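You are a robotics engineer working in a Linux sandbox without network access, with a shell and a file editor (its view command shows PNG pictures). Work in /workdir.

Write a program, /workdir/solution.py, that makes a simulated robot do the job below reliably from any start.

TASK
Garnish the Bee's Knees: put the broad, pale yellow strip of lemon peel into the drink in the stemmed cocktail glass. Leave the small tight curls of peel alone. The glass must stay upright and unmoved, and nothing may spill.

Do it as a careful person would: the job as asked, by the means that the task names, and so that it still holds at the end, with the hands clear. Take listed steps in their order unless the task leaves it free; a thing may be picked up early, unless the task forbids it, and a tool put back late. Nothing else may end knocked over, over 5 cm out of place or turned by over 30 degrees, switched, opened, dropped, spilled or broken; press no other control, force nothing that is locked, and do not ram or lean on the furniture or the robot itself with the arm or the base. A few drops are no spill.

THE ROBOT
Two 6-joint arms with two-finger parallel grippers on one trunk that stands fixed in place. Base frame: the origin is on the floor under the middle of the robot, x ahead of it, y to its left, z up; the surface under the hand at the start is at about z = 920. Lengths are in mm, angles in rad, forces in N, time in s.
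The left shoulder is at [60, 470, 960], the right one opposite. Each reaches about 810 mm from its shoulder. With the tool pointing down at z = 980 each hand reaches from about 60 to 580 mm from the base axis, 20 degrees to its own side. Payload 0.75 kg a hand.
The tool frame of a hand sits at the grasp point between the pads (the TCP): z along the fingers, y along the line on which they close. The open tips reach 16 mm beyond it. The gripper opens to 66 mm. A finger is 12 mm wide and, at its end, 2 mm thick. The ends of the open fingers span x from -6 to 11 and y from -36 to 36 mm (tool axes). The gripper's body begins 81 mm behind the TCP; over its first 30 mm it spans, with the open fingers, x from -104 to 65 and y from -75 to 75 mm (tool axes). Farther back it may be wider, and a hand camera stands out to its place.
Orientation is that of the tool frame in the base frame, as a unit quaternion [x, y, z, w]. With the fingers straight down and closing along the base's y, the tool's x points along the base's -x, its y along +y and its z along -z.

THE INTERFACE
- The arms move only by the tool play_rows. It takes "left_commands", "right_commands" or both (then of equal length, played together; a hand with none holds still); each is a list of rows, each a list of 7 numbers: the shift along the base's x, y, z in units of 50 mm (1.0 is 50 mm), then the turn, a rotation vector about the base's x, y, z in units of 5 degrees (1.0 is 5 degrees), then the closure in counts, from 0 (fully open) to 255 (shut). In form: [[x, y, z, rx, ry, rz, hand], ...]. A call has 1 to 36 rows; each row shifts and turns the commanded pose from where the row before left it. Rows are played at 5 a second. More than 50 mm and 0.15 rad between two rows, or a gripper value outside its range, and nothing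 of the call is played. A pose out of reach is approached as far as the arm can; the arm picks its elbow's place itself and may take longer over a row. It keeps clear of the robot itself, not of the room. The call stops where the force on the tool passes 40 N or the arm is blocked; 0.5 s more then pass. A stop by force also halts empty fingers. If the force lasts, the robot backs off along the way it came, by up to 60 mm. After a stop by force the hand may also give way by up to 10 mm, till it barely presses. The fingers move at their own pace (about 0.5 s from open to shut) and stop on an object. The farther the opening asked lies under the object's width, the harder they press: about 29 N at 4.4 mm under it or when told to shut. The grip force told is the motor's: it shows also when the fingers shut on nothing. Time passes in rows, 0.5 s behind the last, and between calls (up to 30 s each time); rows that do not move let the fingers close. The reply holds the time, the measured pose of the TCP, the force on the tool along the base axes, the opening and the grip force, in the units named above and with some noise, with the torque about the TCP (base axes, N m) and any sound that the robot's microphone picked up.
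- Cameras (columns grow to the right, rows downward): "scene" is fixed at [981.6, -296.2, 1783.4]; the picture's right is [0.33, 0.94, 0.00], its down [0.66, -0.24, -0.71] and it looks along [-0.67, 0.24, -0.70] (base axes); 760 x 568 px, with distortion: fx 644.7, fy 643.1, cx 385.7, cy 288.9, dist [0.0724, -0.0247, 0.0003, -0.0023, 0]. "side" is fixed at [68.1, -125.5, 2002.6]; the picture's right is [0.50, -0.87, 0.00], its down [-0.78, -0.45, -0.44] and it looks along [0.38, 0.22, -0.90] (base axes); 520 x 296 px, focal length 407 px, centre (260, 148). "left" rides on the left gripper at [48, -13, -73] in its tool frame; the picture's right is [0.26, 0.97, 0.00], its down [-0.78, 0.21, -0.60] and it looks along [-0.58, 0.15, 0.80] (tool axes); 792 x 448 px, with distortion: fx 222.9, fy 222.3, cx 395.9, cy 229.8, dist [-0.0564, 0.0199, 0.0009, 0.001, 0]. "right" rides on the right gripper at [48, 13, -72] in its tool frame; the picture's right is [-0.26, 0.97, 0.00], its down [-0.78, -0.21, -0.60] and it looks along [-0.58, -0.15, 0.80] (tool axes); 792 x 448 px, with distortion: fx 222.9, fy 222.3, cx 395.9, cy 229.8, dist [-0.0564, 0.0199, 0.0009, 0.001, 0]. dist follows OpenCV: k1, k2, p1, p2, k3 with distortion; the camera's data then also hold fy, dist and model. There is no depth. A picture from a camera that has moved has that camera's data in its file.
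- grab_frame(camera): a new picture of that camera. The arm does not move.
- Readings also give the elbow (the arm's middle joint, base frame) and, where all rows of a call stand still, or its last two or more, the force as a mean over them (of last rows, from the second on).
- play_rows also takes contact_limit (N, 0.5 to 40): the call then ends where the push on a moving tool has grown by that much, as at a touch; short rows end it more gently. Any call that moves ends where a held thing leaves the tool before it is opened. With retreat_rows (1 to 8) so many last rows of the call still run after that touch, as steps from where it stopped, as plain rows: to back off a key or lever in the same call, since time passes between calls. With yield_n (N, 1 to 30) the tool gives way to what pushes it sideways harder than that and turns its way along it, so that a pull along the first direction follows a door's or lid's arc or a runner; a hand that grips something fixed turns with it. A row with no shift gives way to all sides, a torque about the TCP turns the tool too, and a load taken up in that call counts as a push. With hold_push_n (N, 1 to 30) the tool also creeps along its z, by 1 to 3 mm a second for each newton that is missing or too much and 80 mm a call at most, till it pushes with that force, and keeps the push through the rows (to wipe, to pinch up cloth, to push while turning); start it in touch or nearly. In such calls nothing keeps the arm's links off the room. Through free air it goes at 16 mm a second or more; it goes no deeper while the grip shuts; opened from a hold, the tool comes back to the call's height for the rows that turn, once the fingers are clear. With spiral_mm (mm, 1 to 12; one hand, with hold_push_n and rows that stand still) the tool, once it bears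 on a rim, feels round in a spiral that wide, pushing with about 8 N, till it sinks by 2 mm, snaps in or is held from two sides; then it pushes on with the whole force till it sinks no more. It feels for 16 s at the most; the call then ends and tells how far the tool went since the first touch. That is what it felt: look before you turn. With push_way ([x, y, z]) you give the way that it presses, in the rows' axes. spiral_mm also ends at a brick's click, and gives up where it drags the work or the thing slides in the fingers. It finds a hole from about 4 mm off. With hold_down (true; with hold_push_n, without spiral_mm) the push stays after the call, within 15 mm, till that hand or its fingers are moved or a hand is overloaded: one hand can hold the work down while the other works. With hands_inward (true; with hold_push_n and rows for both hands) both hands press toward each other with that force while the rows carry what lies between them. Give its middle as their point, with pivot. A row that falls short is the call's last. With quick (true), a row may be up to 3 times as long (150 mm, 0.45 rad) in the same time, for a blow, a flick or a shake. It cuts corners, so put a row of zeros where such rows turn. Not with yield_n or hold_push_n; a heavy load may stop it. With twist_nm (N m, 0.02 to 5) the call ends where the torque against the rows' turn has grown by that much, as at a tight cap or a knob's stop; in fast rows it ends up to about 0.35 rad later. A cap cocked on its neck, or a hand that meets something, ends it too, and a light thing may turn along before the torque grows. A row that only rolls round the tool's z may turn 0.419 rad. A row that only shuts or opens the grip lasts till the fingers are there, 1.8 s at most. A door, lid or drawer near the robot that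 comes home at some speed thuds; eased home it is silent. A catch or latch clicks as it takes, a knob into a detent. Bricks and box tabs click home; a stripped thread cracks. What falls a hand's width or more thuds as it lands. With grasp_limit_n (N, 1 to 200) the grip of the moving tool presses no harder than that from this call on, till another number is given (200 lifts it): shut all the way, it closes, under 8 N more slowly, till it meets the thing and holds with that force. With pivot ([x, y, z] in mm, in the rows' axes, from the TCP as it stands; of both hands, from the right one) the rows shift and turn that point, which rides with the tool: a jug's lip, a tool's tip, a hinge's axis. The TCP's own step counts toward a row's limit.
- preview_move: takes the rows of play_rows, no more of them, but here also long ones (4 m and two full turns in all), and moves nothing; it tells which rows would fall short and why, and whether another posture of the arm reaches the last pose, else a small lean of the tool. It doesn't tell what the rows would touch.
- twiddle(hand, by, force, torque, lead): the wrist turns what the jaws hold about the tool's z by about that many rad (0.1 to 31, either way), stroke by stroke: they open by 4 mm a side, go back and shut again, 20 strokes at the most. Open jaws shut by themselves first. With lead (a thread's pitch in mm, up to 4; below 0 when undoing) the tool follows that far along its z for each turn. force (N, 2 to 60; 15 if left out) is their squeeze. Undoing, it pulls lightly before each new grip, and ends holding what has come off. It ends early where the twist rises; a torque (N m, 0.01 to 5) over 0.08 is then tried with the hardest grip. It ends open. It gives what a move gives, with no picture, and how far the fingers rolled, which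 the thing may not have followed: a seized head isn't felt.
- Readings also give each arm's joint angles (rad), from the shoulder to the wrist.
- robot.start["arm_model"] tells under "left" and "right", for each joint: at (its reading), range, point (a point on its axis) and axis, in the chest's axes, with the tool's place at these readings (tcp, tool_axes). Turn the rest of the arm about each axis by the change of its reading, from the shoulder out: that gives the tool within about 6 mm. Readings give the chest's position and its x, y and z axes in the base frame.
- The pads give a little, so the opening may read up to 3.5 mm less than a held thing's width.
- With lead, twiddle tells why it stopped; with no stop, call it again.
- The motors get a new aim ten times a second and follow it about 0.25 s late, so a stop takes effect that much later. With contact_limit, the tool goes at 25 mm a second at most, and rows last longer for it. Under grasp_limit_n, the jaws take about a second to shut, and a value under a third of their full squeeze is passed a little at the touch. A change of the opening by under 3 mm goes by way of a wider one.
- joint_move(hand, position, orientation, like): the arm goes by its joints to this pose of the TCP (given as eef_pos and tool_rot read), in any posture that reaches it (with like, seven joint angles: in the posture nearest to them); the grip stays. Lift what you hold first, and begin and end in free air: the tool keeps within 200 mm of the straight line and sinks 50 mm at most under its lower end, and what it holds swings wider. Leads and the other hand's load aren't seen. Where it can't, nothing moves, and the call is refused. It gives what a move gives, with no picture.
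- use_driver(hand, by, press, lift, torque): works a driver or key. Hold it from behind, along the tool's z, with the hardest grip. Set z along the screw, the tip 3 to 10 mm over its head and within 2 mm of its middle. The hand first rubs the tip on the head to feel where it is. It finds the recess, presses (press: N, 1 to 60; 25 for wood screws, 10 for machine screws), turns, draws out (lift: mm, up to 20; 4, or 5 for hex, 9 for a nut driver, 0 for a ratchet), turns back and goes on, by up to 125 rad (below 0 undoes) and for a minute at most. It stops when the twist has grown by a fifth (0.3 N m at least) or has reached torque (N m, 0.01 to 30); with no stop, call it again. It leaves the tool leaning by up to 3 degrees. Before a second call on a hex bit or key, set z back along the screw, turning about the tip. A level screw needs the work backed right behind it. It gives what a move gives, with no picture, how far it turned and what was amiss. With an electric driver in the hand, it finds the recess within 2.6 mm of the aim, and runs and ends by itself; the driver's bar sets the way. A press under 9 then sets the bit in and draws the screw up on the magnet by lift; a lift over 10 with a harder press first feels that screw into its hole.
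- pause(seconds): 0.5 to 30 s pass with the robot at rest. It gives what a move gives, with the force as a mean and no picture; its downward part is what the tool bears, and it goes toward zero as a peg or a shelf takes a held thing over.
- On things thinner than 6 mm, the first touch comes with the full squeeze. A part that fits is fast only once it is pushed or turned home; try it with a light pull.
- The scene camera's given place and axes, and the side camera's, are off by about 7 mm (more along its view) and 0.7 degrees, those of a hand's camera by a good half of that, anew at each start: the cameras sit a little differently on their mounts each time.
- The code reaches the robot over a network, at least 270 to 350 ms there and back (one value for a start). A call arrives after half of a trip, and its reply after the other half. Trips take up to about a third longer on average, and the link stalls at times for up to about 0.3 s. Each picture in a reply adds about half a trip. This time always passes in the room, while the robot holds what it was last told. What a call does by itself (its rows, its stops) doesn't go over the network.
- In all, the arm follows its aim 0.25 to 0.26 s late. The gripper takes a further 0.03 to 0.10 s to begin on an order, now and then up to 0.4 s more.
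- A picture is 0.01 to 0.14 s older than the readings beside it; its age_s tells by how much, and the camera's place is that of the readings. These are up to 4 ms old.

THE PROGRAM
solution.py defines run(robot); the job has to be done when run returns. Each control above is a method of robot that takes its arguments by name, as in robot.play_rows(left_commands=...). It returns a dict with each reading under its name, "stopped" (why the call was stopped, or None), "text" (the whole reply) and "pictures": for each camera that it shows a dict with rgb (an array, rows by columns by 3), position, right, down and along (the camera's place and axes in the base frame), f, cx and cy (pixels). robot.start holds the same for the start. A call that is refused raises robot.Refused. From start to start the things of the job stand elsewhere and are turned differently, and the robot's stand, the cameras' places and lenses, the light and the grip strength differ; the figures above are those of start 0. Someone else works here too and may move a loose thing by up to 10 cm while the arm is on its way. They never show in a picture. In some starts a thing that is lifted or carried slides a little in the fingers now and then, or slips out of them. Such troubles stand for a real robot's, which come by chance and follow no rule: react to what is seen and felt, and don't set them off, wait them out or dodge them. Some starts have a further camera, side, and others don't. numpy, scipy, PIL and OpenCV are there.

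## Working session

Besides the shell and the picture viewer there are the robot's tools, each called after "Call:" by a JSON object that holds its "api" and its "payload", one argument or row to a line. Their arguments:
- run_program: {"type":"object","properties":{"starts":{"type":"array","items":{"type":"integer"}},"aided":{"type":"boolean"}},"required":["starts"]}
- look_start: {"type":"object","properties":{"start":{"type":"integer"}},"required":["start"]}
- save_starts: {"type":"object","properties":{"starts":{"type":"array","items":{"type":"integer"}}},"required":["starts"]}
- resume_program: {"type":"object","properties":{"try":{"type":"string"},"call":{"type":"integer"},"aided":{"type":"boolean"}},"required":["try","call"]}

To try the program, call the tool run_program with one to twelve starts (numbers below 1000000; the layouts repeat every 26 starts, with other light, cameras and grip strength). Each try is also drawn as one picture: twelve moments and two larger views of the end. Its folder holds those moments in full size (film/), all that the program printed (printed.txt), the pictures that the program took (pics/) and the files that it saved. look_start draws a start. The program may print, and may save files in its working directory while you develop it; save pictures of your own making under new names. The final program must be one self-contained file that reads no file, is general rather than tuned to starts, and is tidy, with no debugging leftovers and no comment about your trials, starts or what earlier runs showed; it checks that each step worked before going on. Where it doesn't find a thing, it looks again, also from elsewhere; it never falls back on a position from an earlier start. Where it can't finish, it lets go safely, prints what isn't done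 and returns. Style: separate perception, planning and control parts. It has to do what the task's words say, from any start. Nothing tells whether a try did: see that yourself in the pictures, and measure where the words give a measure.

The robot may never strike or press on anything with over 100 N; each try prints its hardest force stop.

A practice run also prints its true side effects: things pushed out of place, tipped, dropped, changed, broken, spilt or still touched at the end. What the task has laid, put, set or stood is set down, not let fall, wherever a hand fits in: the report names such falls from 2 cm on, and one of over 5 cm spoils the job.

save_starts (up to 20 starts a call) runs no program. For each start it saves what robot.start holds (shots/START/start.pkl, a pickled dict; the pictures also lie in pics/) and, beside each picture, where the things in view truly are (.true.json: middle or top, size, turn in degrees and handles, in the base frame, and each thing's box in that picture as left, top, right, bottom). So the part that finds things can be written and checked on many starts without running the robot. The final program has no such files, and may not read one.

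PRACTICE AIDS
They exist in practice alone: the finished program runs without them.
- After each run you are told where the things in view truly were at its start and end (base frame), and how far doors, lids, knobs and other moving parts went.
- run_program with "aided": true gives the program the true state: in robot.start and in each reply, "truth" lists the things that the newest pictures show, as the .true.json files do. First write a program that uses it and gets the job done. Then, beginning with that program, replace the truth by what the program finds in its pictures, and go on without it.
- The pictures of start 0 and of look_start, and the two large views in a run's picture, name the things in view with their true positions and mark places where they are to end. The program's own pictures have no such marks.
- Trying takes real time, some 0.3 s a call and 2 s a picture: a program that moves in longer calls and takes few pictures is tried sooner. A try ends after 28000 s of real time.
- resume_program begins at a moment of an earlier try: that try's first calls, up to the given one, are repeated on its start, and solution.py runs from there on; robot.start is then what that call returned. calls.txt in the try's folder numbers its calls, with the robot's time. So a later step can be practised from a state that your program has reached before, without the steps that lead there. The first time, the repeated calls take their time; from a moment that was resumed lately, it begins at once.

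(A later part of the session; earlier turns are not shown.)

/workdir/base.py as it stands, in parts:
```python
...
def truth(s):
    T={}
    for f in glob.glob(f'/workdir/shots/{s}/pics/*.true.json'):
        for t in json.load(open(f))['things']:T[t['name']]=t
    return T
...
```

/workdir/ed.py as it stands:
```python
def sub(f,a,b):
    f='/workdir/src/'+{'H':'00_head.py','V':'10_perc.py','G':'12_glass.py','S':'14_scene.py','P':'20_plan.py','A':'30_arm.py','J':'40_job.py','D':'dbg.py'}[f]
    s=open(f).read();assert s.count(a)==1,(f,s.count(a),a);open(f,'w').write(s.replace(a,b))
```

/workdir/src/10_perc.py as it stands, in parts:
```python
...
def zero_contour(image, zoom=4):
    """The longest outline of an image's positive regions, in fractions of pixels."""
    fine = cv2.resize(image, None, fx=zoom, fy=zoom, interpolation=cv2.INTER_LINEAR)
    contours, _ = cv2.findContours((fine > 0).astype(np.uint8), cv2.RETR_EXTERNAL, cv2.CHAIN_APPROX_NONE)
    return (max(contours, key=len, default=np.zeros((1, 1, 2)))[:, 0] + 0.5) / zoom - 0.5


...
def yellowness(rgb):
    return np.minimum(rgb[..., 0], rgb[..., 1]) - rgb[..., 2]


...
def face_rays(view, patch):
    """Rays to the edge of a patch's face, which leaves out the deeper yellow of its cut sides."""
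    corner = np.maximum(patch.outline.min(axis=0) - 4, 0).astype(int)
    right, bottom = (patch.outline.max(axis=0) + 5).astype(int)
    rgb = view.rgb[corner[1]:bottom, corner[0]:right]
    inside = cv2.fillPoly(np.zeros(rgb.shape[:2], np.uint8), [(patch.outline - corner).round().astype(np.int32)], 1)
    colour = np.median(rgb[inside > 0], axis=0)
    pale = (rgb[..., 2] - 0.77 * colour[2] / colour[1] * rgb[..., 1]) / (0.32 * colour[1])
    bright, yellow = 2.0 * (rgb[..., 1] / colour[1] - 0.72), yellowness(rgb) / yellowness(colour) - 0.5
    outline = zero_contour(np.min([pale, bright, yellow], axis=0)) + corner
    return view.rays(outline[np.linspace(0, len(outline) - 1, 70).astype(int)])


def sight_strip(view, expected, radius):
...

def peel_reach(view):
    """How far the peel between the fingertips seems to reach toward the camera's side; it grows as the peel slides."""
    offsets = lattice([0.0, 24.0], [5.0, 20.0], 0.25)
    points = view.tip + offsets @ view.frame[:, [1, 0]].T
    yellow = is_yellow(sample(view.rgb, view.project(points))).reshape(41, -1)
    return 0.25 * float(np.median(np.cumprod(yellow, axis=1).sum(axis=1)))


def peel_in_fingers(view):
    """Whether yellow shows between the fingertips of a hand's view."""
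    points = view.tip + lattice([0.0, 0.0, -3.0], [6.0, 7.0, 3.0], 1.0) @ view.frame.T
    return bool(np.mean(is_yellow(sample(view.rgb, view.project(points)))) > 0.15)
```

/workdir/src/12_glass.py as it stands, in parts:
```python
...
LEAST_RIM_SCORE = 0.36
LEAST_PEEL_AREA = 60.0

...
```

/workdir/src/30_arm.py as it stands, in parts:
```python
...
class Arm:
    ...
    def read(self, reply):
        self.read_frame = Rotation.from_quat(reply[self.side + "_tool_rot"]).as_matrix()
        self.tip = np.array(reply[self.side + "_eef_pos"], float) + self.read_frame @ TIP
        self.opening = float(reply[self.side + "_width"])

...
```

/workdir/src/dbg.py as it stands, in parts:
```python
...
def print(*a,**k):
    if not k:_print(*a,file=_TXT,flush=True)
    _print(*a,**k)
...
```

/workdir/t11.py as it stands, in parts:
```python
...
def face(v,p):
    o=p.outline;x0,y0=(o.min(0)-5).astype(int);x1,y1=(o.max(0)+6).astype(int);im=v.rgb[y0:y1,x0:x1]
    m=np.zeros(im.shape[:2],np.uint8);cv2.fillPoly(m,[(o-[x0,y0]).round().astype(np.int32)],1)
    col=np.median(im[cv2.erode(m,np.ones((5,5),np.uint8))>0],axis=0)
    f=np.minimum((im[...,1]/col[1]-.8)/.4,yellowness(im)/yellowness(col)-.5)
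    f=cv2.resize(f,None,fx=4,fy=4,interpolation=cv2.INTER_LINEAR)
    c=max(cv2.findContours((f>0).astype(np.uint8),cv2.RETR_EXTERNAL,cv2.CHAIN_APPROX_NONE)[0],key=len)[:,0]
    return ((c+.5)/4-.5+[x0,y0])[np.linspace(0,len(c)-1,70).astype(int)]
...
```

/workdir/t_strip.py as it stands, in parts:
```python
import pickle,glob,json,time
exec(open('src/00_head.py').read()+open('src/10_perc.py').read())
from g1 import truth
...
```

```bash
cd /workdir && cat src/20_plan.py src/30_arm.py
```

```text
# ======================================================================================
# Planning
# ======================================================================================

TRAVEL_Z = RIM_Z + 50.0
EASY_STRETCH = 568.0  # beyond it, the joints' friction reads as ever more force
LOOK_RANGES = (220.0, 160.0, 130.0)
RELAY_COST = 5.0
SURELY_COUNTER_X = 400.0

# The hand as balls (x, y, z, radius in the tool frame); a finger's y counts from its pad.
BODY_BALLS = ([(0, y, -93, 27) for y in (-58, -29, 0, 29, 58)]
              + [(-40, 0, -115, 26), (-82, 0, -110, 33), (50, 0, -80, 22), (30, 0, -105, 24)]
              + [(0, 0, z, 36) for z in (-135, -170, -200)])
FINGER_BALLS = [(4, 2, 10, 6), (4, 5, -4, 10), (2, 10, -22, 16), (3, 12, -45, 22), (0, 12, -68, 24)]


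def park_pose(side):
    return np.array([300.0, SHOULDER[side][1], 1140.0]), tool_frame(0.0, 0.0)


def lookouts():
    """Poses from which the hands' cameras see the counter from above."""
    return [(side, np.array([x, sign * y, 1150.0]), tool_frame(-sign * swing, 0.15))
            for x, y, swing in ((350.0, 150.0, 0.5), (370.0, 380.0, 0.0))
            for side, sign in (("left", 1.0), ("right", -1.0))]


def drawn_in(side, tip, frame, limit=EASY_STRETCH):
    """A pose, moved level toward the shoulder as far as it takes to keep the arm's stretch within a limit."""
    wrist = wrist_place(tip, frame) - SHOULDER[side]
    outward = np.hypot(wrist[0], wrist[1])
    excess = max(outward - np.sqrt(limit**2 - wrist[2] ** 2), 0.0)
    return tip - excess * np.r_[wrist[:2], 0.0] / outward, frame


def raised(side, pose, shift):
    """A pose above another one that strains the arm no more."""
    tip, frame = pose
    return drawn_in(side, tip + shift, frame, max(stretch(side, tip, frame), EASY_STRETCH))


def arm_balls(side, poses, opening):
    """Centres (pose by ball) and radii of balls that cover the hand and the forearm along a path."""
    balls = np.array(BODY_BALLS + [(x, sign * (y + opening / 2), z, radius)
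                                   for x, y, z, radius in FINGER_BALLS for sign in (-1, 1)])
    centres = []
    for tip, frame in poses:
        q, wrist = inverse_kinematics(side, tip, frame), wrist_place(tip, frame)
        forearm = (turn("z", q[0]) @ turn("y", q[1] + q[2]))[:, 2]
        centres.append(np.vstack([tip + (balls[:, :3] - TIP) @ frame.T,
                                  wrist - np.outer([50, 100, 150, 200], forearm)]))
    return np.array(centres), np.r_[balls[:, 3], [34.0] * 4]


def glass_clearance(centres, radii, glass):
    """Least gap between balls and the bowl, stem and foot of the glass."""
    sideways = np.linalg.norm(centres[..., :2] - glass[:2], axis=-1)
    gaps = [np.hypot(np.maximum(sideways - radius, 0), centres[..., 2] - np.clip(centres[..., 2], low, high)) - radii
            for radius, low, high in ((RIM_RADIUS + 2, RIM_Z - BOWL_DEPTH, RIM_Z), (6.0, COUNTER_Z, RIM_Z),
                                      (FOOT_RADIUS, COUNTER_Z, COUNTER_Z + 4))]
    return float(np.min(gaps))


def clutter_cost(centres, radii, clutter):
    """Grows with how deep balls dip into space that may be taken."""
    offsets = np.array([[0, 0, -1], [1, 0, 0], [-1, 0, 0], [0, 1, 0], [0, -1, 0]])
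    points = centres[:, :, None] + offsets * (radii + 10)[:, None, None]
    depth = clutter.height_at(points) - np.maximum(points[..., 2], COUNTER_Z)
    return float(np.clip(depth, 0, 40).max(axis=(0, 2)).sum() / 60)


def reach_cost(side, poses):
    if not all(reachable(side, *pose) for pose in poses):
        return np.inf
    excess = max(stretch(side, *pose) for pose in poses) - EASY_STRETCH
    return (max(excess + 25.0, 0.0) / 45) ** 2 + (max(excess, 0.0) / 15) ** 2


@dataclass
class Grasp:
    """A way of coming down on the strip: to take it, or to set it down."""

    side: str
    heading: float
    tilt: float
    span: float  # of the strip between the fingers: its width or its length
    cost: float = 0.0

    @property
    def frame(self):
        return tool_frame(self.heading, self.tilt)

    @property
    def opening(self):
        return self.span + 22.0

    @property
    def tip_height(self):
        """Of the tip over the counter when the fingers' lower corners touch it."""
        return 4.9 * np.sin(self.tilt) - 0.6 * np.cos(self.tilt)

    def path(self, centre):
        """Poses from the travel height down to the touch, for the strip's centre."""
        frame, ahead = self.frame, level(self.heading)
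        touch = centre + (self.tip_height - STRIP_RISE) * UP + 4.5 * ahead
        entry = -frame[:, 2] * (TRAVEL_Z - touch[2]) / np.cos(self.tilt) - 15.0 * ahead
        return [raised(self.side, (touch, frame), shift) for shift in (entry, -85 * frame[:, 2], 42 * UP, 18 * UP, 0.0)]

    def sweep_cost(self, path, scene):
        """For the reach and the room that a path takes; infinite where it can't be done."""
        cost = reach_cost(self.side, path)
        if np.isinf(cost):
            return cost
        swept = path[:1] + [pose for a, b in zip(path, path[1:]) for pose in between(a, b, 35.0, 1.0)]
        balls = arm_balls(self.side, swept, self.opening)
        clearance = glass_clearance(*balls, scene.glass.place)
        if clearance < 6.0:
            return np.inf
        return cost + (max(32.0 - clearance, 0.0) / 8) ** 2 + clutter_cost(*balls, scene.clutter)

    def path_cost(self, centre, scene):
        off_line = wrapped(self.heading - bearing(self.side, centre))
        return (self.sweep_cost(self.path(centre), scene) + 0.5 * (off_line / np.radians(70)) ** 2
                + 0.5 * ((self.tilt - np.radians(22)) / np.radians(20)) ** 2)

    def loaded_path(self, centre, scene):
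        """The path with the strip in the fingers: kept over the counter where there is room for that."""
        path = self.path(centre)
        least_x = min(centre[0], SURELY_COUNTER_X)
        steeper = [drawn_in(self.side, np.r_[max(tip[0], least_x), tip[1:]], frame) for tip, frame in path[:2]]
        return min(path, steeper + path[2:], key=lambda p: self.sweep_cost(p, scene) + 1.0 * (p is path))


def cheapest(options):
    return min((option for option in options if np.isfinite(option.cost)), key=lambda o: o.cost, default=None)


def plan_grasp(side, centre, axis, scene):
    """The best way for an arm to take a strip whose long axis has the given heading, or None."""
    options = []
    for quarter, slant, tilt in itertools.product(range(4), (0, -10, 10, -20, 20), (0, 10, 20, 30, 35, 40, 45)):
        heading = wrapped(axis + np.radians(90 * quarter + slant))
        lengthwise = quarter % 2 == 1
        if abs(wrapped(heading - bearing(side, centre))) < np.radians(105):
            grasp = Grasp(side, heading, np.radians(tilt), STRIP_LENGTH if lengthwise else STRIP_WIDTH)
            grasp.cost = grasp.path_cost(centre, scene) + (slant / (9 if lengthwise else 14)) ** 2 + 0.8 * lengthwise
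            options.append(grasp)
    return cheapest(options)


@dataclass
class Serving:
    """A way of bringing the strip into the glass."""

    side: str
    heading: float
    tilt: float
    cost: float = 0.0

    def look_pose(self, rim_centre, distance):
        """The camera at a distance from the rim, which shows clear of the fingers."""
        tilt = min(self.tilt, np.radians(50))
        frame, sight = tool_frame(self.heading, tilt), tool_frame(self.heading, tilt + np.radians(9))[:, 2]
        return drawn_in(self.side, rim_centre - distance * sight - frame @ (HAND_CAMERA - TIP), frame)

    def release_pose(self, rim_centre, span):
        """The tips over the middle of the drink, as low as the fingers keep clear of the rim."""
        frame, forward = tool_frame(self.heading, self.tilt), 6.0 * np.sin(self.tilt) * level(self.heading)
        corner, root = np.array(FINGER_EDGES[0][:2]) + [0.0, span / 2 + RELEASE_GAP, 0.0]
        edge = forward + (corner + np.linspace(0, 1.5, 40)[:, None] * (root - corner) - TIP) @ frame.T
        lowest = edge[np.hypot(edge[:, 0], edge[:, 1]) > RIM_RADIUS - 5, 2].min()
        return rim_centre + forward - min(lowest - 6.0, 4.0) * UP, frame


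def plan_serving(side, glass, span, scene):
    """The best way for an arm to reach into the glass, or None."""
    options = []
    for swing, tilt in itertools.product((0, -15, 15, -30, 30), np.arange(25, 71, 2.5)):
        serving = Serving(side, bearing(side, glass) + np.radians(swing), np.radians(tilt))
        path = [serving.look_pose(glass, distance) for distance in LOOK_RANGES] + [serving.release_pose(glass, span)]
        serving.cost = reach_cost(side, path[-1:]) if all(reachable(side, *pose) for pose in path) else np.inf
        if np.isfinite(serving.cost):
            serving.cost += ((swing / 25) ** 2 + 0.5 * ((tilt - 28) / 20) ** 2 + (max(tilt - 50, 0) / 8) ** 2
                             + 0.3 * clutter_cost(*arm_balls(side, path, span), scene.clutter))
            options.append(serving)
    return cheapest(options)


def serving_costs(holder, span, scene):
    """For each arm that can serve, the cost of doing so once the given arm holds the strip."""
    servings = [plan_serving(side, scene.glass.place, span, scene) for side in SHOULDER]
    return {s.side: s.cost + RELAY_COST * (s.side != holder) for s in servings if s}


def plan_pick(scene):
    """The grasp that leads best to the glass, by one arm or by way of both, or None."""
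    grasps = list(filter(None, (plan_grasp(side, scene.strip.place, scene.strip.heading, scene) for side in SHOULDER)))
    for grasp in grasps:
        grasp.cost += min(serving_costs(grasp.side, grasp.span, scene).values(), default=np.inf)
    return cheapest(grasps)


def plan_server(held, scene):
    """The arm that is to put the held strip into the glass."""
    costs = serving_costs(held.side, held.span, scene)
    return min(costs, key=costs.get, default=held.side)


def plan_relay(held, taker, scene):
    """A bare spot between the arms and a way of setting the strip down there for the other arm, or None."""
    spots = [np.r_[place, STRIP_Z] for place in lattice([480.0, 0.0], [90.0, 150.0], 30.0)]
    surroundings = np.pad(lattice([0.0, 0.0], [50.0, 50.0], 10.0), ((0, 0), (0, 1)))
    options = []
    for spot, swing in itertools.product(spots, range(-90, 91, 15)):
        lowering = Grasp(held.side, bearing(held.side, spot) + np.radians(swing), held.tilt, held.span)
        axis = lowering.heading + (np.pi / 2 if held.span == STRIP_LENGTH else 0.0)
        axis = bearing(taker, spot) + wrapped(axis - bearing(taker, spot), np.pi)
        lowering.cost = lowering.path_cost(spot, scene)
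        if np.isfinite(lowering.cost):
            takings = [Grasp(taker, axis, np.radians(tilt), STRIP_WIDTH) for tilt in (20, 32, 42)]
            takings += [Grasp(taker, axis + sign * np.pi / 2, np.radians(30), STRIP_LENGTH, 0.8) for sign in (-1, 1)]
            lowering.cost += (min(taking.cost + taking.path_cost(spot, scene) for taking in takings)
                              + 30.0 * np.mean(scene.clutter.height_at(spot + surroundings) > COUNTER_Z))
            options.append((lowering.cost, spot, lowering))
    cost, spot, lowering = min(options, key=lambda option: option[0], default=(np.inf, None, None))
    return (spot, lowering) if np.isfinite(cost) else None


# ======================================================================================
# Control
# ======================================================================================

ROW_SHIFT, ROW_TURN, MOST_ROWS = 50.0, np.radians(5.0), 36
FAST, SLOW, CREEP = 22.0, 10.0, 4.0  # mm in a row
SHUT = 255.0
GRIP_FORCE, HOLD_FORCE = 12.0, 3.0


class Setback(Exception):
    """A step did not work out; the job goes on from a fresh look."""


def friction_band(side, tip):
    """Least and most lead of each joint's command over its angle, within which it surely sticks."""
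    load = apart(tip, SHOULDER[side])
    return (np.radians([-0.12, -0.0036 * load, -0.55, -0.15, -0.15, -0.15]),
            np.radians([0.12, 0.0, 0.0, 0.15, 0.3, 0.15]))


class Arm:
    """One arm: its readings, its camera, and moves that allow for the friction in its joints."""

    def __init__(self, robot, side, room):
        self.robot, self.side, self.room = robot, side, room
        self.closure = 0.0
        self.lead = np.zeros(6)
        self.way_back = []
        self.read(robot.start)
        self.skew = np.zeros(3)  # rotation vector from the hand as read to the hand as it is
        self.last_look = (np.zeros(3), np.eye(3))
        picture = robot.start["pictures"].get(side) or self.picture()
        self.seat = camera_seat(View(picture, self.tip, self.read_frame), self.opening)

    def read(self, reply):
        self.read_frame = Rotation.from_quat(reply[self.side + "_tool_rot"]).as_matrix()
        self.tip = np.array(reply[self.side + "_eef_pos"], float) + self.read_frame @ TIP
        self.opening = float(reply[self.side + "_width"])

    @property
    def pose(self):
        return self.tip, Rotation.from_rotvec(self.skew).as_matrix() @ self.read_frame

    def picture(self):
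        self.play([])
        return self.robot.grab_frame(camera=self.side)["pictures"][self.side]

    def look(self):
        """A new view from the hand, whose true attitude is measured anew in it."""
        view = View(self.picture(), self.tip, self.read_frame)
        view.origin = view.origin + self.read_frame @ self.seat
        change = np.linalg.norm(view.tip - self.last_look[0]) / 300 + np.linalg.norm(view.frame - self.last_look[1])
        self.skew = squaring_turn(view, self.room, self.skew, np.full(3, 0.005 + 0.05 * min(change, 1.0)))
        self.last_look = (view.tip, view.frame)
        return view.skewed(self.skew)

    def play(self, poses, still_rows=1, **options):
        """Shift and turn the command as from the first of some poses through the others, then stand still."""
        path = poses[:1] + [pose for a, b in zip(poses, poses[1:]) for pose in between(a, b, 35.0, 0.13)]
        rows = []
        for (tip, frame), (next_tip, next_frame) in zip(path, path[1:]):
            shift = next_tip - tip - (next_frame - frame) @ TIP
            spin = Rotation.from_matrix(next_frame @ frame.T).as_rotvec()
            rows.append([*(shift / ROW_SHIFT).tolist(), *(spin / ROW_TURN).tolist(), self.closure])
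        rows += [[0.0] * 6 + [self.closure]] * still_rows
        for first in range(0, len(rows), MOST_ROWS):
            reply = self.robot.play_rows(**{self.side + "_commands": rows[first:first + MOST_ROWS]}, **options)
            self.read(reply)
            if reply["stopped"]:
                self.lead = np.zeros(6)
                raise Setback(f"the {self.side} arm stopped ({reply['stopped']})")

    def move(self, tip, frame, step=FAST):
        """Go straight to a pose. Each joint's command leads by what it takes to get it moving."""
        start, goal = (self.tip, self.read_frame), (tip, Rotation.from_rotvec(-self.skew).as_matrix() @ frame)
        q = inverse_kinematics(self.side, *start)
        poses = [forward_kinematics(self.side, q + self.lead)]
        for pose in between(start, goal, step, 0.1):
            next_q = inverse_kinematics(self.side, *pose)
            self.lead = np.clip(self.lead + 12.0 * (next_q - q), *friction_band(self.side, pose[0]))
            q = next_q
            poses.append(forward_kinematics(self.side, q + self.lead))
        self.play(poses)

    def settle(self, tip, frame, step=SLOW, tolerance=2.0):
        """Go to a pose and correct until the readings agree; returns the distance left."""
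        for _ in range(4):
            self.move(tip, frame, step)
            if np.linalg.norm(self.tip - tip) <= tolerance:
                break
        return float(np.linalg.norm(self.tip - tip))

    def nudge(self, rise):
        """Shift the command alone up or down."""
        self.play([(self.tip, self.read_frame), (self.tip + rise * UP, self.read_frame)], still_rows=2)

    def touch_down(self, tip, frame):
        """Lower the tips to about a given pose, till they rest lightly on the counter."""
        self.move(tip - 5.0 * UP, frame, CREEP)
        aim = tip[2] - 5.0
        while self.tip[2] - aim < 5.5:
            if aim < tip[2] - 30.0:
                raise Setback("the fingers met no counter")
            self.nudge(-3.0)
            aim -= 3.0
        self.nudge(self.tip[2] - aim - 1.0)

    def withdraw(self):
        """Rise to the travel height by the way that led down."""
        while self.way_back:
            tip, frame = self.way_back[-1]
            if tip[2] > self.tip[2] + 5.0:
                self.move(tip, frame, SLOW if self.tip[2] < COUNTER_Z + 40 else FAST)
            self.way_back.pop()

    def park(self):
        self.withdraw()
        if np.linalg.norm(self.tip - park_pose(self.side)[0]) > 45.0:
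            self.move(*park_pose(self.side))

    def open_to(self, opening):
        self.closure = float(SHUT * (1 - min(opening / FULL_OPENING, 1.0)))
        self.play([], still_rows=4)

    def shut_on(self, span):
        """Close gently on the counter, with less weight on the tips while they drag short of a span."""
        self.closure = SHUT
        self.play([], still_rows=4, grasp_limit_n=GRIP_FORCE)
        for _ in range(5):
            if self.opening > span + 2.0:
                self.nudge(2.0)

    def grips(self):
        """Whether the shut fingers are held apart, with peel showing between them."""
        view = self.look()
        return self.closure == SHUT and self.opening > 0.45 * STRIP_WIDTH and peel_in_fingers(view)
```

```bash
cd /workdir && cat src/40_job.py; cat src/dbg.py 2>/dev/null || cat dbg.py; cat sd.sh; cat sl.py
```

```text
class Job:
    """The steps of the job, each one checked, and what to do when one fails."""

    MOST_TRIES = 20

    def __init__(self, robot):
        self.robot = robot
        self.cameras = [name for name in ("scene", "side") if name in robot.start["pictures"]]
        room = room_axes(View(robot.start["pictures"]["scene"]))
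        self.arms = {side: Arm(robot, side, room) for side in SHOULDER}
        self.scene = None
        self.held = None  # the grasp by which the strip is held
        self.may_be_in_drink = False
        self.not_strip, self.not_glass = [], []
        self.alarms = self.misses = 0

    def run(self):
        for _ in range(self.MOST_TRIES):
            try:
                if self.advance():
                    self.park()
                    print("Done: the strip of peel is in the drink.")
                    return
            except (Setback, self.robot.Refused) as trouble:
                print(f"Looking again, as {trouble}.")
        self.give_up()

    def advance(self):
        """Take the job on from wherever it stands; True once the strip is seen in the drink."""
        if self.held:
            self.check_held()
        self.survey()
        if not self.held:
            if self.may_be_in_drink or not self.scene.strip:
                return self.check_drink()
            grasp = plan_pick(self.scene)
            if not grasp:
                self.not_strip.append(self.scene.strip.place)
                raise Setback("no hand can get at the strip")
            self.pick(grasp)
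        server = plan_server(self.held, self.scene)
        if server != self.held.side:
            self.pass_on(server)
            return False
        return self.serve()

    def park(self):
        for arm in self.arms.values():
            arm.park()

    def give_up(self):
        try:
            if self.held and self.arms[self.held.side].grips():
                self.pass_on(self.held.side)
            self.park()
        except (Setback, self.robot.Refused) as trouble:
            print(f"Could not tidy up, as {trouble}.")
        print("Not done: the strip of peel was not seen to end in the drink.")

    # ---- Looking ----

    def fixed_views(self):
        return [View(self.robot.grab_frame(camera=name)["pictures"][name]) for name in self.cameras]

    def survey(self):
        """Find the strip and the glass, with the hands' cameras too where the fixed ones leave doubt."""
        self.park()
        fixed = self.fixed_views()
        strips, glasses = [strip_finds(view) for view in fixed], [glass_finds(view) for view in fixed]
        for side, tip, frame in lookouts():
            strip, glass = likeliest(strips, self.not_strip), likeliest(glasses, self.not_glass)
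            if glass and glass.merit > 0.17 and (self.held or self.may_be_in_drink or strip and strip.merit > 3.0):
                break
            self.arms[side].move(tip, frame)
            view = self.arms[side].look()
            strips.append(strip_finds(view))
            glasses.append(glass_finds(view))
            self.arms[side].park()
        strip, glass = likeliest(strips, self.not_strip), likeliest(glasses, self.not_glass)
        if not glass:
            raise Setback("the glass wasn't found")
        strip = strip if strip and strip.merit > 1.5 and not self.held else None
        self.scene = Scene(strip, glass, Clutter(fixed, strip, glass), strips, glasses)

    def check_unmoved(self):
        """Make sure that the strip and the glass still stand as planned for."""
        views, scene = self.fixed_views(), self.scene
        if has_moved(scene.strip.place, scene.strip_finds, [strip_finds(view) for view in views]):
            self.raise_alarm("the strip has been moved")
        if has_moved(scene.glass.place, scene.glass_finds, [glass_finds(view) for view in views]):
            self.raise_alarm("the glass has been moved")

    def raise_alarm(self, reason):
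        """Have the grasp planned anew, unless that has happened so often that the views just disagree."""
        self.alarms += 1
        if self.alarms <= 5:
            raise Setback(reason)

    # ---- Taking the strip ----

    def pick(self, grasp):
        arm, strip = self.arms[grasp.side], self.scene.strip
        arm.open_to(grasp.opening)
        centre = strip.place
        for stage, doubt in enumerate((70.0, 25.0, 12.0, 12.0)):
            pose = grasp.path(centre)[stage]
            arm.move(*pose, FAST if stage < 2 else SLOW)
            arm.way_back.append(pose)
            seen = sight_strip(arm.look(), centre, 70.0)
            if stage in (0, 2):
                self.check_unmoved()
            if not seen:
                self.not_strip.append(strip.place)
                raise Setback("the hand's camera doesn't show the strip where it was seen")
            if apart(seen.centre, centre) > doubt or abs(wrapped(seen.heading - strip.heading, np.pi)) > 0.3:
                self.raise_alarm("the strip doesn't lie as planned for")
            centre = seen.centre
        self.straddle(arm, grasp, centre)
        arm.shut_on(grasp.span)
        if not -1.6 - 0.5 * self.misses < arm.opening - grasp.span < 2.0 + 0.5 * self.misses:
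            self.misses = min(self.misses + 1, 6)
            arm.open_to(grasp.opening)
            raise Setback("the fingers didn't get the strip by its middle")
        arm.play([], still_rows=2, grasp_limit_n=HOLD_FORCE)
        self.held = grasp
        arm.way_back[:2] = grasp.loaded_path(centre, self.scene)[:2]
        arm.withdraw()
        self.check_held()

    def straddle(self, arm, grasp, centre):
        """Stand the open fingers on the counter on both sides of the strip."""
        for leeway in (1.0, 1.0, 1.3, 1.6):
            above, touch = grasp.path(centre)[-2:]
            if apart(arm.tip, above[0]) > 2.5:
                arm.settle(*above, tolerance=2.5)
            arm.touch_down(*touch)
            seen = sight_strip(arm.look(), centre + (arm.tip[2] - touch[0][2]) * UP, 25.0)
            if seen:
                centre = seen.centre
                ahead, aside, above_by = turn("z", -grasp.heading) @ (arm.tip - grasp.path(centre)[-1][0])
                if max(abs(ahead) / 2.8, abs(aside) / 5.5, above_by / 2.0) < leeway:
                    return
            arm.move(*raised(arm.side, (arm.tip, grasp.frame), 18.0 * UP), SLOW)
            if not seen:
                break
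        raise Setback("the fingers didn't come down round the strip")

    def check_held(self):
        arm = self.arms[self.held.side]
        if not arm.grips():
            self.held, self.may_be_in_drink = None, apart(arm.tip, self.scene.glass.place) < 250.0
            arm.open_to(FULL_OPENING)
            raise Setback("the strip is no longer in the fingers")

    def pass_on(self, taker):
        """Set the strip down where the given arm can take it."""
        arm = self.arms[self.held.side]
        arm.withdraw()
        relay = plan_relay(self.held, taker, self.scene)
        if not relay:
            raise Setback("there is no bare spot to set the strip down")
        spot, lowering = relay
        path = lowering.loaded_path(spot, self.scene)
        for tip, frame in path[:-1]:
            arm.move(tip, frame, FAST if tip[2] > COUNTER_Z + 50 else SLOW)
            arm.way_back.append((tip, frame))
        arm.touch_down(*path[-1])
        arm.open_to(lowering.opening)
        self.held = None
        arm.park()

    # ---- Putting it into the drink ----

    def find_rim(self, arm, span):
        """Close in on the glass till two looks agree on its rim; returns the way to serve, the rim and the last view."""
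        place, serving, fits, rim = self.scene.glass.place, None, [], None
        for distance in LOOK_RANGES + (145.0, 130.0, 150.0, 130.0):
            serving = serving or plan_serving(arm.side, place, span, self.scene)
            if not serving:
                raise Setback(f"the glass is out of the {arm.side} arm's reach")
            arm.move(*serving.look_pose(place, distance), SLOW if fits else FAST)
            view = arm.look()
            rims = find_rims(view, np.r_[place[:2], RIM_Z - 3.0], (130.0, 130.0), 10.0, 0.015, (6, 2))
            if not rims or rims[0].score < LEAST_RIM_SCORE:
                self.not_glass.append(self.scene.glass.place)
                raise Setback("the hand's camera doesn't show the glass where it was seen")
            previous, rim = rim, agreed_rim(rims, fits[-2:])
            if apart(rim.centre, place) > 35.0:
                serving = None
            elif distance < 150.0 and np.linalg.norm(rim.centre - previous.centre) < 7.0:
                return serving, rim, view
            place = rim.centre
            fits.append(rims)
        raise Setback("the looks at the glass don't agree")

    def serve(self):
        arm = self.arms[self.held.side]
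        serving, rim, _ = self.find_rim(arm, arm.opening)
        self.check_held()
        release = serving.release_pose(rim.centre, arm.opening)
        arm.way_back = [arm.pose, raised(arm.side, release, 25.0 * UP)]
        arm.move(*arm.way_back[-1], SLOW)
        arm.look()
        arm.move(*raised(arm.side, release, 7.0 * UP), CREEP)
        if arm.settle(*release, CREEP, 2.5) > 6.0:
            raise Setback("the hand didn't get to its place over the drink")
        arm.open_to(arm.opening + 2 * RELEASE_GAP)
        self.held, self.may_be_in_drink = None, True
        arm.withdraw()
        arm.open_to(FULL_OPENING)
        view = arm.look()
        if peel_in_fingers(view) or peel_in_drink(view, rim) < LEAST_PEEL_AREA:
            raise Setback("the strip doesn't show in the drink")
        return True

    def check_drink(self):
        """Look into the glass with the arm that gets there best."""
        serving = cheapest(filter(None, (plan_serving(side, self.scene.glass.place, STRIP_WIDTH, self.scene)
                                         for side in self.arms)))
        if not serving:
            raise Setback("the glass is out of reach")
        _, rim, view = self.find_rim(self.arms[serving.side], STRIP_WIDTH)
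        self.may_be_in_drink = False
        if peel_in_drink(view, rim) < LEAST_PEEL_AREA:
            raise Setback("the strip isn't in the drink")
        return True


def run(robot):
    Job(robot).run()


# ---- development only
import pickle as _pk
LOG=[];_TXT=open('dbg.txt','w')
def D(*a):
    print(*[np.round(x,1) if isinstance(x,(np.ndarray,float)) else x for x in a],file=_TXT,flush=True)
_dg=lambda x:np.round(np.degrees(x),1)
class Spy:
    def __init__(s,r): s._r=r;s.start=r.start;s.Refused=r.Refused;s.truth={};s._t(r.start);s.n=0;s.last=r.start
    def _t(s,r):
        for t in r.get('truth') or []:
            if t['name'] in('broad lemon twist','cocktail glass'):
                k=t['name'].split()[-1]
                if k in s.truth and np.linalg.norm(np.subtract(t['centre'],s.truth[k]['centre']))>(1.5 if k=='glass' else 3): D('   TRUE',s.n,k,t['centre']) if k=='glass' or t['centre'][2]<926 or s.truth[k]['centre'][2]-t['centre'][2]>25 and t['centre'][2]<1010 else 0
                s.truth[k]=t
    def __getattr__(s,k):
        f=getattr(s._r,k)
        def g(**kw):
            r=f(**kw);s.n+=1;s._t(r)
            if k=='play_rows':
                s.last=r
                x=[l for l in r['text'].split('\n') if not l.startswith(('left_','right_','time','chest')) and 'joints allow' not in l]
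                if x or r['stopped']: D('   !!',s.n,x)
            if k=='grab_frame' and kw['camera'] in('scene','side'):
                LOG.append(dict(n=s.n,cam=kw['camera'],pic=r['pictures'][kw['camera']],truth=dict(s.truth),tag=_who()))
            s.pic=r.get('pictures')
            return r
        return g
def _who():
    import sys
    f=sys._getframe(1)
    while f and not(isinstance(f.f_locals.get('self'),Job) and f.f_code.co_name not in('fixed_views','<listcomp>')): f=f.f_back
    return f.f_code.co_name if f else ''
def _wrap(owner,name,after):
    f=owner[name] if isinstance(owner,dict) else getattr(owner,name)
    def g(*a,**k):
        r=f(*a,**k);after(r,*a);return r
    owner.__setitem__(name,g) if isinstance(owner,dict) else setattr(owner,name,g)
_wrap(Arm,'look',lambda v,s:LOG.append(dict(n=s.robot.n,cam=s.side,pic=s.robot.pic[s.side],tip=s.tip,frame=s.read_frame,skew=s.skew,seat=s.seat,opening=s.opening,truth=dict(s.robot.truth),tag=_who())))
_wrap(Arm,'move',lambda r,s,tip,frame,*a:D('  mv',s.robot.n,s.side[0],np.round(tip).astype(int),'err',s.tip-tip,'F',int(np.linalg.norm(s.robot.last[s.side+'_ft_force'])),'st',int(stretch(s.side,tip,frame)),'w',s.opening))
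_wrap(Arm,'touch_down',lambda r,s,tip,frame:D(' touch',s.robot.n,'err',s.tip-tip,'F',np.array(s.robot.last[s.side+'_ft_force'])))
_wrap(Arm,'shut_on',lambda r,s,w:D(' shut',s.robot.n,s.opening))
_wrap(Arm,'nudge',lambda r,s,d:D('  nudge',float(d),s.tip,s.opening,'F',np.array(s.robot.last[s.side+'_ft_force'])))
_G=globals()
_wrap(_G,'plan_pick',lambda g,sc:D('PICK',sc.strip.place,float(sc.strip.merit),sc.glass.place,'%.2f'%sc.glass.merit,*((g.side,_dg(g.heading),_dg(g.tilt),g.span,float(g.cost)) if g else ())))
_wrap(_G,'plan_relay',lambda r,*a:D('RELAY',r and(r[0],_dg(r[1].heading),round(r[1].cost,1))))
def _loc(v,c):
    y=v.frame[:,1];return turn('z',np.pi/2-np.arctan2(y[1],y[0]))@(c-v.tip)
_wrap(_G,'sight_strip',lambda p,v,e,r:D(' see',None) if p is None else D(' see' if r>30 else ' DOWN',p.centre-e,'tip',_loc(v,p.centre),'roll',_dg(v.frame[2,1]),'h',int(_dg(p.heading)),'%.2f'%p.miss))
_fr=Job.find_rim
def _fr2(s,arm,span):
    r=_fr(s,arm,span);D(' SERVE tilt',_dg(r[0].tilt),'base drink');peel_in_drink(r[2],r[1]);return r
Job.find_rim=_fr2
_wrap(_G,'agreed_rim',lambda r,rims,e:D(' rim',r.centre,_dg(r.slope),'%.2f'%r.score,'top' if r is rims[0] else 'NOT TOP',['%.0f:%.2f'%(np.linalg.norm(x.centre-r.centre),x.score) for x in rims if np.linalg.norm(x.centre-r.centre)>5][:2]))
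_wrap(_G,'peel_in_drink',lambda r,*a:D(' drink',r))
def _px(v):
    m=is_yellow(v.rgb);m[:110]=0;m[250:]=0;m[:,:320]=0;m[:,470:]=0
    n,l,st,c=cv2.connectedComponentsWithStats(m.astype(np.uint8));return c[1+st[1:,4].argmax()] if n>1 else None
_wrap(Arm,'look',lambda v,s:s.closure==SHUT and D(' held',s.robot.n,_px(v),s.opening))
Job.MOST_TRIES=7
_print=print
def print(*a,**k):
    if not k:_print(*a,file=_TXT,flush=True)
    _print(*a,**k)
_run=run
def run(robot):
    try: _run(Spy(robot))
    finally: _pk.dump(LOG,open('log.pkl','wb'))
#!/bin/bash
# compact debug view
grep -v -E "^  mv|^  nudge" runs/$1/dbg.txt | sed -E 's/ +/ /g; s/\[ /[/g; s/\. / /g; s/stopped in row/row/; s/; the commanded pose is now the measured one//' | cut -c1-150
import sys,pickle,cv2,numpy as np
# sl.py cols scale x0 x1 y0 y1 run:tag,tag ...
cols,sc=int(sys.argv[1]),float(sys.argv[2]);x0,x1,y0,y1=map(int,sys.argv[3:7]);ims=[]
for a in sys.argv[7:]:
    r,tags=a.split(':')
    for e in pickle.load(open(f'runs/{r}/log.pkl','rb')):
        if (e['tag'] in tags.split(',') or str(e['n']) in tags.split(',') or tags=='*') and e['cam'] in('left','right'):
            im=cv2.resize(e['pic']['rgb'][y0:y1,x0:x1,::-1],None,fx=sc,fy=sc,interpolation=cv2.INTER_CUBIC if sc>1 else cv2.INTER_AREA)
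            cv2.putText(im,f"{r} {e['n']} {e['tag']}",(4,14),0,.45,(0,255,0),1);ims.append(im)
while len(ims)%cols: ims.append(ims[0]*0)
cv2.imwrite('v/a.png',np.vstack([np.hstack(ims[i:i+cols]) for i in range(0,len(ims),cols)]))
```

```bash
cd /workdir && cat t18.py; echo ------; cat t7.py; echo -----; cat t15.py; echo ----; cat base.py; ls runs | tail -40; ls shots
```

```text
from base import *
ims=[]
for a in sys.argv[1:]:
    r,ns=a.split(':');ns=list(map(int,ns.split(',')))
    for e in pickle.load(open(f'runs/{r}/log.pkl','rb')):
        if e['n'] in ns and e['cam'] in('left','right'):
            v=hv(e).skewed(e['skew']);T=np.array(e['truth']['twist']['centre'],float);c=np.r_[T[:2],STRIP_Z];p=patch_near(v,c,50)
            if not p: print(e['n'],'no patch');continue
            s=sight_strip(v,c,50);px=v.project(v.origin+100*face_rays(v,p))
            print(e['n'],'hue %.2f'%p.hue,'mis %.1f'%p.misfit(.25),s and((s.centre-T).round(1),(s.centre-v.tip).round(1),round(np.degrees(s.heading)),round(s.miss,2)),e['truth']['twist']['yaw'])
            ims.append(crop(v,px.mean(0),130,90,2.5,[(px,(255,0,0))],str(e['n'])))
grid(ims,4)
------
from base import *
import os
def scene_of(s,cams=('scene','side')):
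    f=f'/tmp/scene{s}_{len(cams)}.pkl'
    P=pickle.load(open(f'shots/{s}/start.pkl','rb'))['pictures'];V=[View(P[c]) for c in cams]
    if os.path.exists(f): GF=[[Find(*x) for x in g] for g in pickle.load(open(f,'rb'))]
    else: GF=[glass_finds(v) for v in V];pickle.dump([[(x.place,x.merit) for x in g] for g in GF],open(f,'wb'))
    SF=[strip_finds(v) for v in V];st=likeliest(SF,[])
    return Scene(st,likeliest(GF,[]),Clutter(V,st,likeliest(GF,[])),SF,GF)
d=lambda x:int(round(np.degrees(x)))
def gs(g,c,sc):
    if g is None:return '-'
    p=g.path(c);b=arm_balls(g.side,p,g.opening)
    return f'{g.side[0]} h{d(g.heading)} t{d(g.tilt)} w{g.span:.0f} c{g.cost:.1f} st{stretch(g.side,*p[-1]):.0f} gl{glass_clearance(*b,sc.glass.place):.0f} cl{clutter_cost(*b,sc.clutter):.1f}'
if __name__=='__main__':
 for cams in(('scene','side'),('scene',)):
  for s in range(13):
    sc=scene_of(s,cams);t0=time.time();g=plan_pick(sc);srv=plan_server(g,sc);v=plan_serving(srv,sc.glass.place,g.span,sc);rp=v.release_pose(sc.glass.place,g.span)
    o=f'{s} {gs(g,sc.strip.place,sc)} | {srv[0]} h{d(v.heading-bearing(srv,sc.glass.place))} t{d(v.tilt)} c{v.cost:.1f} st{stretch(srv,*rp):.0f} dz{rp[0][2]-RIM_Z:.0f}'
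    if srv!=g.side:
        spot,lo=plan_relay(g,srv,sc);o+=f' | relay {spot[:2]} {gs(lo,spot,sc)}'
    print(o,round(time.time()-t0,1))
-----
from t7 import *
import multiprocessing as mp
def job(a):
    s,r,k=a;rng=np.random.default_rng(k*100+s);sc=scene_of(s)
    p=sc.glass.place+r*level(rng.uniform(0,6.28));p[2]=STRIP_Z;h=rng.uniform(0,3.14)
    g=cheapest(filter(None,[plan_grasp(side,p,h,sc) for side in SHOULDER]))
    return s,r,(g.cost if g else np.inf)
if __name__=='__main__':
    for s in range(13): print(s,scene_of(s).strip.place.round(),scene_of(s).glass.place.round(),round(apart(scene_of(s).strip.place,scene_of(s).glass.place)))
    R=mp.Pool(4).map(job,[(s,r,k) for s in range(13) for r in(42,50,60,80,110) for k in range(3)])
    for r in(42,50,60,80,110):
        for far in(0,1):
            c=np.array([x[2] for x in R if x[1]==r and (scene_of(x[0]).glass.place[0]>560)==far]);print(r,'far' if far else 'near',len(c),'plan',np.isfinite(c).mean().round(2),'cost<10',(c<10).mean().round(2))
----
import pickle,glob,json,time,sys
exec(''.join(open(f).read() for f in sorted(glob.glob('/workdir/src/[012]*.py'))))
def truth(s):
    T={}
    for f in glob.glob(f'/workdir/shots/{s}/pics/*.true.json'):
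        for t in json.load(open(f))['things']:T[t['name']]=t
    return T
def hv(e):
    v=View(e['pic'],e['tip'],e['frame']);v.origin=v.origin+e['frame']@e['seat'];return v
def circ(c,r,z,n=60):
    a=np.linspace(0,2*np.pi,n,endpoint=False);return np.c_[c[0]+r*np.cos(a),c[1]+r*np.sin(a),np.full(n,z)]
def grid(ims,cols,out='/workdir/v/a.png'):
    ims=list(ims)
    while len(ims)%cols: ims.append(ims[0]*0)
    cv2.imwrite(out,np.vstack([np.hstack(ims[i:i+cols]) for i in range(0,len(ims),cols)]))
def crop(v,c,w,h,sc,marks=(),text='',gamma=.8):
    im=cv2.getRectSubPix(v.rgb,(w,h),(float(c[0]),float(c[1])))[:,:,::-1]
    im=(cv2.resize(im,None,fx=sc,fy=sc,interpolation=cv2.INTER_CUBIC).clip(0,255)/255)**gamma*255;im=np.ascontiguousarray(im.astype(np.uint8))
    for P,col in marks:
        for u in (np.asarray(P)-c+[(w-1)/2+.5,(h-1)/2+.5])*sc-.5:
            if abs(u).max()<5000: cv2.circle(im,(int(round(u[0])),int(round(u[1]))),1 if sc>1.9 else 0,col,-1)
    cv2.putText(im,text,(3,12),0,.42,(0,255,0),1);return im
002_start0
003_start0
003_start1
004_start1
005_start3
006_start12
006_start2
006_start4
006_start5
006_start8
006_start9
007_start0
008_start6
008_start8
009_start12
010_start3
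011_start3
012_start8
013_start12
013_start2
014_start2
014_start6
014_start8
015_start6
016_start6
017_start2
018_start6
019_start6
020_start0
020_start1
020_start4
020_start5
020_start7
021_start7
022_start7
023_start7
024_start7
0
1
10
11
12
2
3
4
5
6
7
8
9
```

View /workdir/start0/pics/000_scene.png

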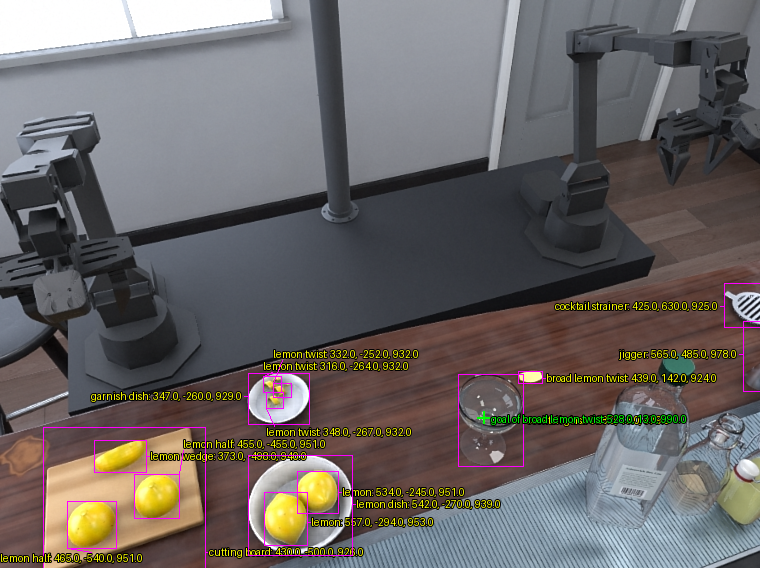

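```bash
cd /workdir && python3 t7.py 2>&1 | head -30; python3 - <<'E'
from t7 import *
for s in range(13):
    T=truth(s);print(s,T['broad lemon twist']['centre'],T['broad lemon twist'].get('yaw'),T['cocktail glass']['centre'])
E
```

```text
0 l h-100 t20 w22 c1.0 st500 gl59 cl0.0 | l h0 t45 c0.5 st558 dz-4 0.4
1 l h-79 t20 w22 c0.9 st499 gl47 cl0.2 | l h0 t48 c0.6 st556 dz-4 0.3
2 l h-41 t45 w38 c11.5 st521 gl271 cl3.9 | r h0 t48 c0.8 st558 dz-3 | relay [420.  30.] l h-66 t45 w38 c1.0 st446 gl243 cl0.0 2.1
3 r h90 t45 w38 c4.1 st556 gl156 cl2.1 | r h0 t40 c0.2 st552 dz-4 0.3
4 r h24 t45 w22 c5.3 st583 gl92 cl2.8 | r h0 t38 c0.1 st549 dz-4 0.3
5 l h-43 t20 w22 c0.0 st462 gl49 cl0.0 | l h0 t28 c0.0 st508 dz-4 0.4
6 l h-99 t35 w22 c0.6 st430 gl32 cl0.0 | l h0 t28 c0.0 st518 dz-4 0.3
7 l h31 t35 w22 c0.9 st445 gl32 cl0.2 | l h0 t32 c0.0 st541 dz-4 0.3
8 r h38 t45 w38 c3.4 st574 gl197 cl0.0 | r h0 t50 c1.3 st564 dz-2 0.3
9 l h-9 t30 w38 c2.1 st489 gl110 cl0.0 | l h0 t53 c1.2 st569 dz-1 0.3
10 l h-66 t30 w22 c1.4 st439 gl24 cl0.2 | l h0 t28 c0.0 st510 dz-4 0.3
11 l h-85 t30 w22 c0.2 st419 gl39 cl0.0 | l h0 t30 c0.0 st543 dz-4 0.4
12 l h54 t20 w22 c6.8 st457 gl247 cl0.0 | r h-15 t50 c1.2 st565 dz-4 | relay [390.  60.] l h-81 t20 w22 c0.8 st499 gl129 cl0.0 1.4
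0 l h-99 t40 w22 c2.6 st464 gl94 cl1.2 | l h0 t45 c0.7 st557 dz-4 0.4
1 l h11 t20 w38 c1.7 st508 gl42 cl0.0 | l h0 t48 c0.6 st558 dz-3 0.3
2 l h-31 t40 w38 c11.7 st538 gl265 cl3.3 | r h0 t50 c0.9 st552 dz-2 | relay [450.   0.] l h-80 t40 w38 c5.0 st519 gl201 cl0.3 2.0
3 r h90 t45 w38 c8.5 st553 gl151 cl6.6 | r h0 t40 c0.2 st554 dz-4 0.3
4 r h35 t45 w22 c7.5 st577 gl79 cl5.0 | r h0 t38 c0.3 st548 dz-4 0.3
5 l h-43 t30 w22 c0.9 st424 gl55 cl0.7 | l h0 t32 c0.2 st485 dz-4 0.4
6 l h-110 t30 w22 c2.6 st453 gl26 cl0.8 | l h0 t30 c0.0 st505 dz-4 0.3
7 l h21 t20 w22 c1.1 st455 gl29 cl0.0 | l h0 t32 c0.0 st546 dz-4 0.3
8 r h37 t45 w38 c3.3 st567 gl201 cl0.0 | r h0 t50 c1.5 st557 dz-2 0.3
9 l h-8 t30 w38 c2.3 st490 gl109 cl0.2 | l h0 t53 c1.2 st568 dz-1 0.3
10 l h-56 t20 w22 c11.6 st462 gl14 cl5.4 | l h0 t28 c0.0 st509 dz-4 0.3
11 l h-84 t20 w22 c0.4 st447 gl28 cl0.0 | l h0 t30 c0.0 st543 dz-4 0.4
12 l h52 t20 w22 c9.0 st454 gl249 cl0.0 | r h15 t48 c3.5 st573 dz-4 | relay [390.  60.] l h-51 t20 w22 c1.2 st490 gl115 cl0.0 1.4
0 [439.0, 142.0, 924.0] -101.0 [528.0, 13.0, 979.0]
1 [471.0, 139.0, 924.0] -79.0 [518.0, -14.0, 979.0]
2 [633.0, 182.0, 924.0] 48.0 [651.0, -162.0, 979.0]
3 [334.0, 151.0, 924.0] 180.0 [573.0, -114.0, 979.0]
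4 [588.0, -2.0, 924.0] -158.0 [624.0, -233.0, 979.0]
5 [356.0, 64.0, 924.0] 136.0 [490.0, 160.0, 979.0]
6 [415.0, 218.0, 924.0] 81.0 [467.0, 132.0, 979.0]
7 [415.0, 199.0, 924.0] 31.0 [498.0, 91.0, 979.0]
8 [447.0, 115.0, 924.0] 129.0 [650.0, -129.0, 979.0]
9 [563.0, 223.0, 924.0] 79.0 [571.0, 3.0, 979.0]
10 [485.0, 204.0, 924.0] -66.0 [456.0, 107.0, 979.0]
11 [378.0, 124.0, 924.0] -84.0 [477.0, 68.0, 979.0]
12 [480.0, 328.0, 924.0] -127.0 [594.0, -48.0, 979.0]
```

```bash
cd /workdir && python3 t18.py 023_start7:100,103,106,110,117
```

```text
100 hue 0.70 mis 3.3 (array([8. , 1.7, 3. ]), array([ 11.2, -24.2, -64.3]), 6, inf) 9.0
103 hue 0.69 mis 3.2 (array([7.8, 1.4, 3. ]), array([ -0.7,   6.5, -36.7]), 6, inf) 9.0
106 hue 0.71 mis 3.2 (array([7.9, 1.7, 3. ]), array([ -2.4,   7.5, -11.7]), 5, inf) 9.0
110 hue 0.72 mis 3.1 (array([8.7, 2.9, 3. ]), array([-0.3,  7.2,  0.5]), -1, inf) 9.0
117 hue 0.72 mis 2.9 (array([8.7, 3. , 3. ]), array([-2.2,  2. ,  0.5]), -1, inf) 9.0
```

```bash
cd /workdir && python3 - <<'E'
from ed import *
sub('V','''    """Rays to the edge of a patch's face, which leaves out the deeper yellow of its cut sides."""''','''    """Rays to the edge of a patch's face. Pith up, that leaves out the deeper yellow of its cut sides."""''')
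sub('V','''    pale = (rgb[..., 2] - 0.77 * colour[2] / colour[1] * rgb[..., 1]) / (0.32 * colour[1])
    bright, yellow = 2.0 * (rgb[..., 1] / colour[1] - 0.72), yellowness(rgb) / yellowness(colour) - 0.5
    outline = zero_contour(np.min([pale, bright, yellow], axis=0)) + corner
''','''    bright, yellow = 2.0 * (rgb[..., 1] / colour[1] - 0.72), yellowness(rgb) / yellowness(colour) - 0.5
    pale = (rgb[..., 2] - 0.77 * colour[2] / colour[1] * rgb[..., 1]) / (0.32 * colour[1])
    marks = [bright, yellow, pale] if patch.hue > 0.83 else [bright + 0.1, yellow + 0.2]
    outline = zero_contour(np.min(marks, axis=0)) + corner
''')
s=open('src/10_perc.py').read()
a=s.index('def peel_reach');b=s.index('def peel_in_fingers')
open('src/10_perc.py','w').write(s[:a]+s[b:])
sub('G','LEAST_PEEL_AREA = 60.0','LEAST_PEEL_AREA = 900.0')
E
python3 t18.py 023_start7:100,103,106,110,117
```

```text
100 hue 0.70 mis 3.3 (array([5.6, 3.3, 5.7]), array([  8.8, -22.7, -61.5]), 8, 0.11) 9.0
103 hue 0.69 mis 3.2 (array([5.8, 2.3, 5.2]), array([ -2.7,   7.4, -34.5]), 8, 0.11) 9.0
106 hue 0.71 mis 3.2 (array([5.9, 2.3, 4.5]), array([ -4.5,   8.1, -10.1]), 7, 0.13) 9.0
110 hue 0.72 mis 3.1 (array([6.2, 2.9, 4.1]), array([-2.9,  7.2,  1.6]), 7, 0.19) 9.0
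117 hue 0.72 mis 2.9 (array([6.1, 3. , 4.2]), array([-4.8,  2.1,  1.7]), 7, 0.18) 9.0
```

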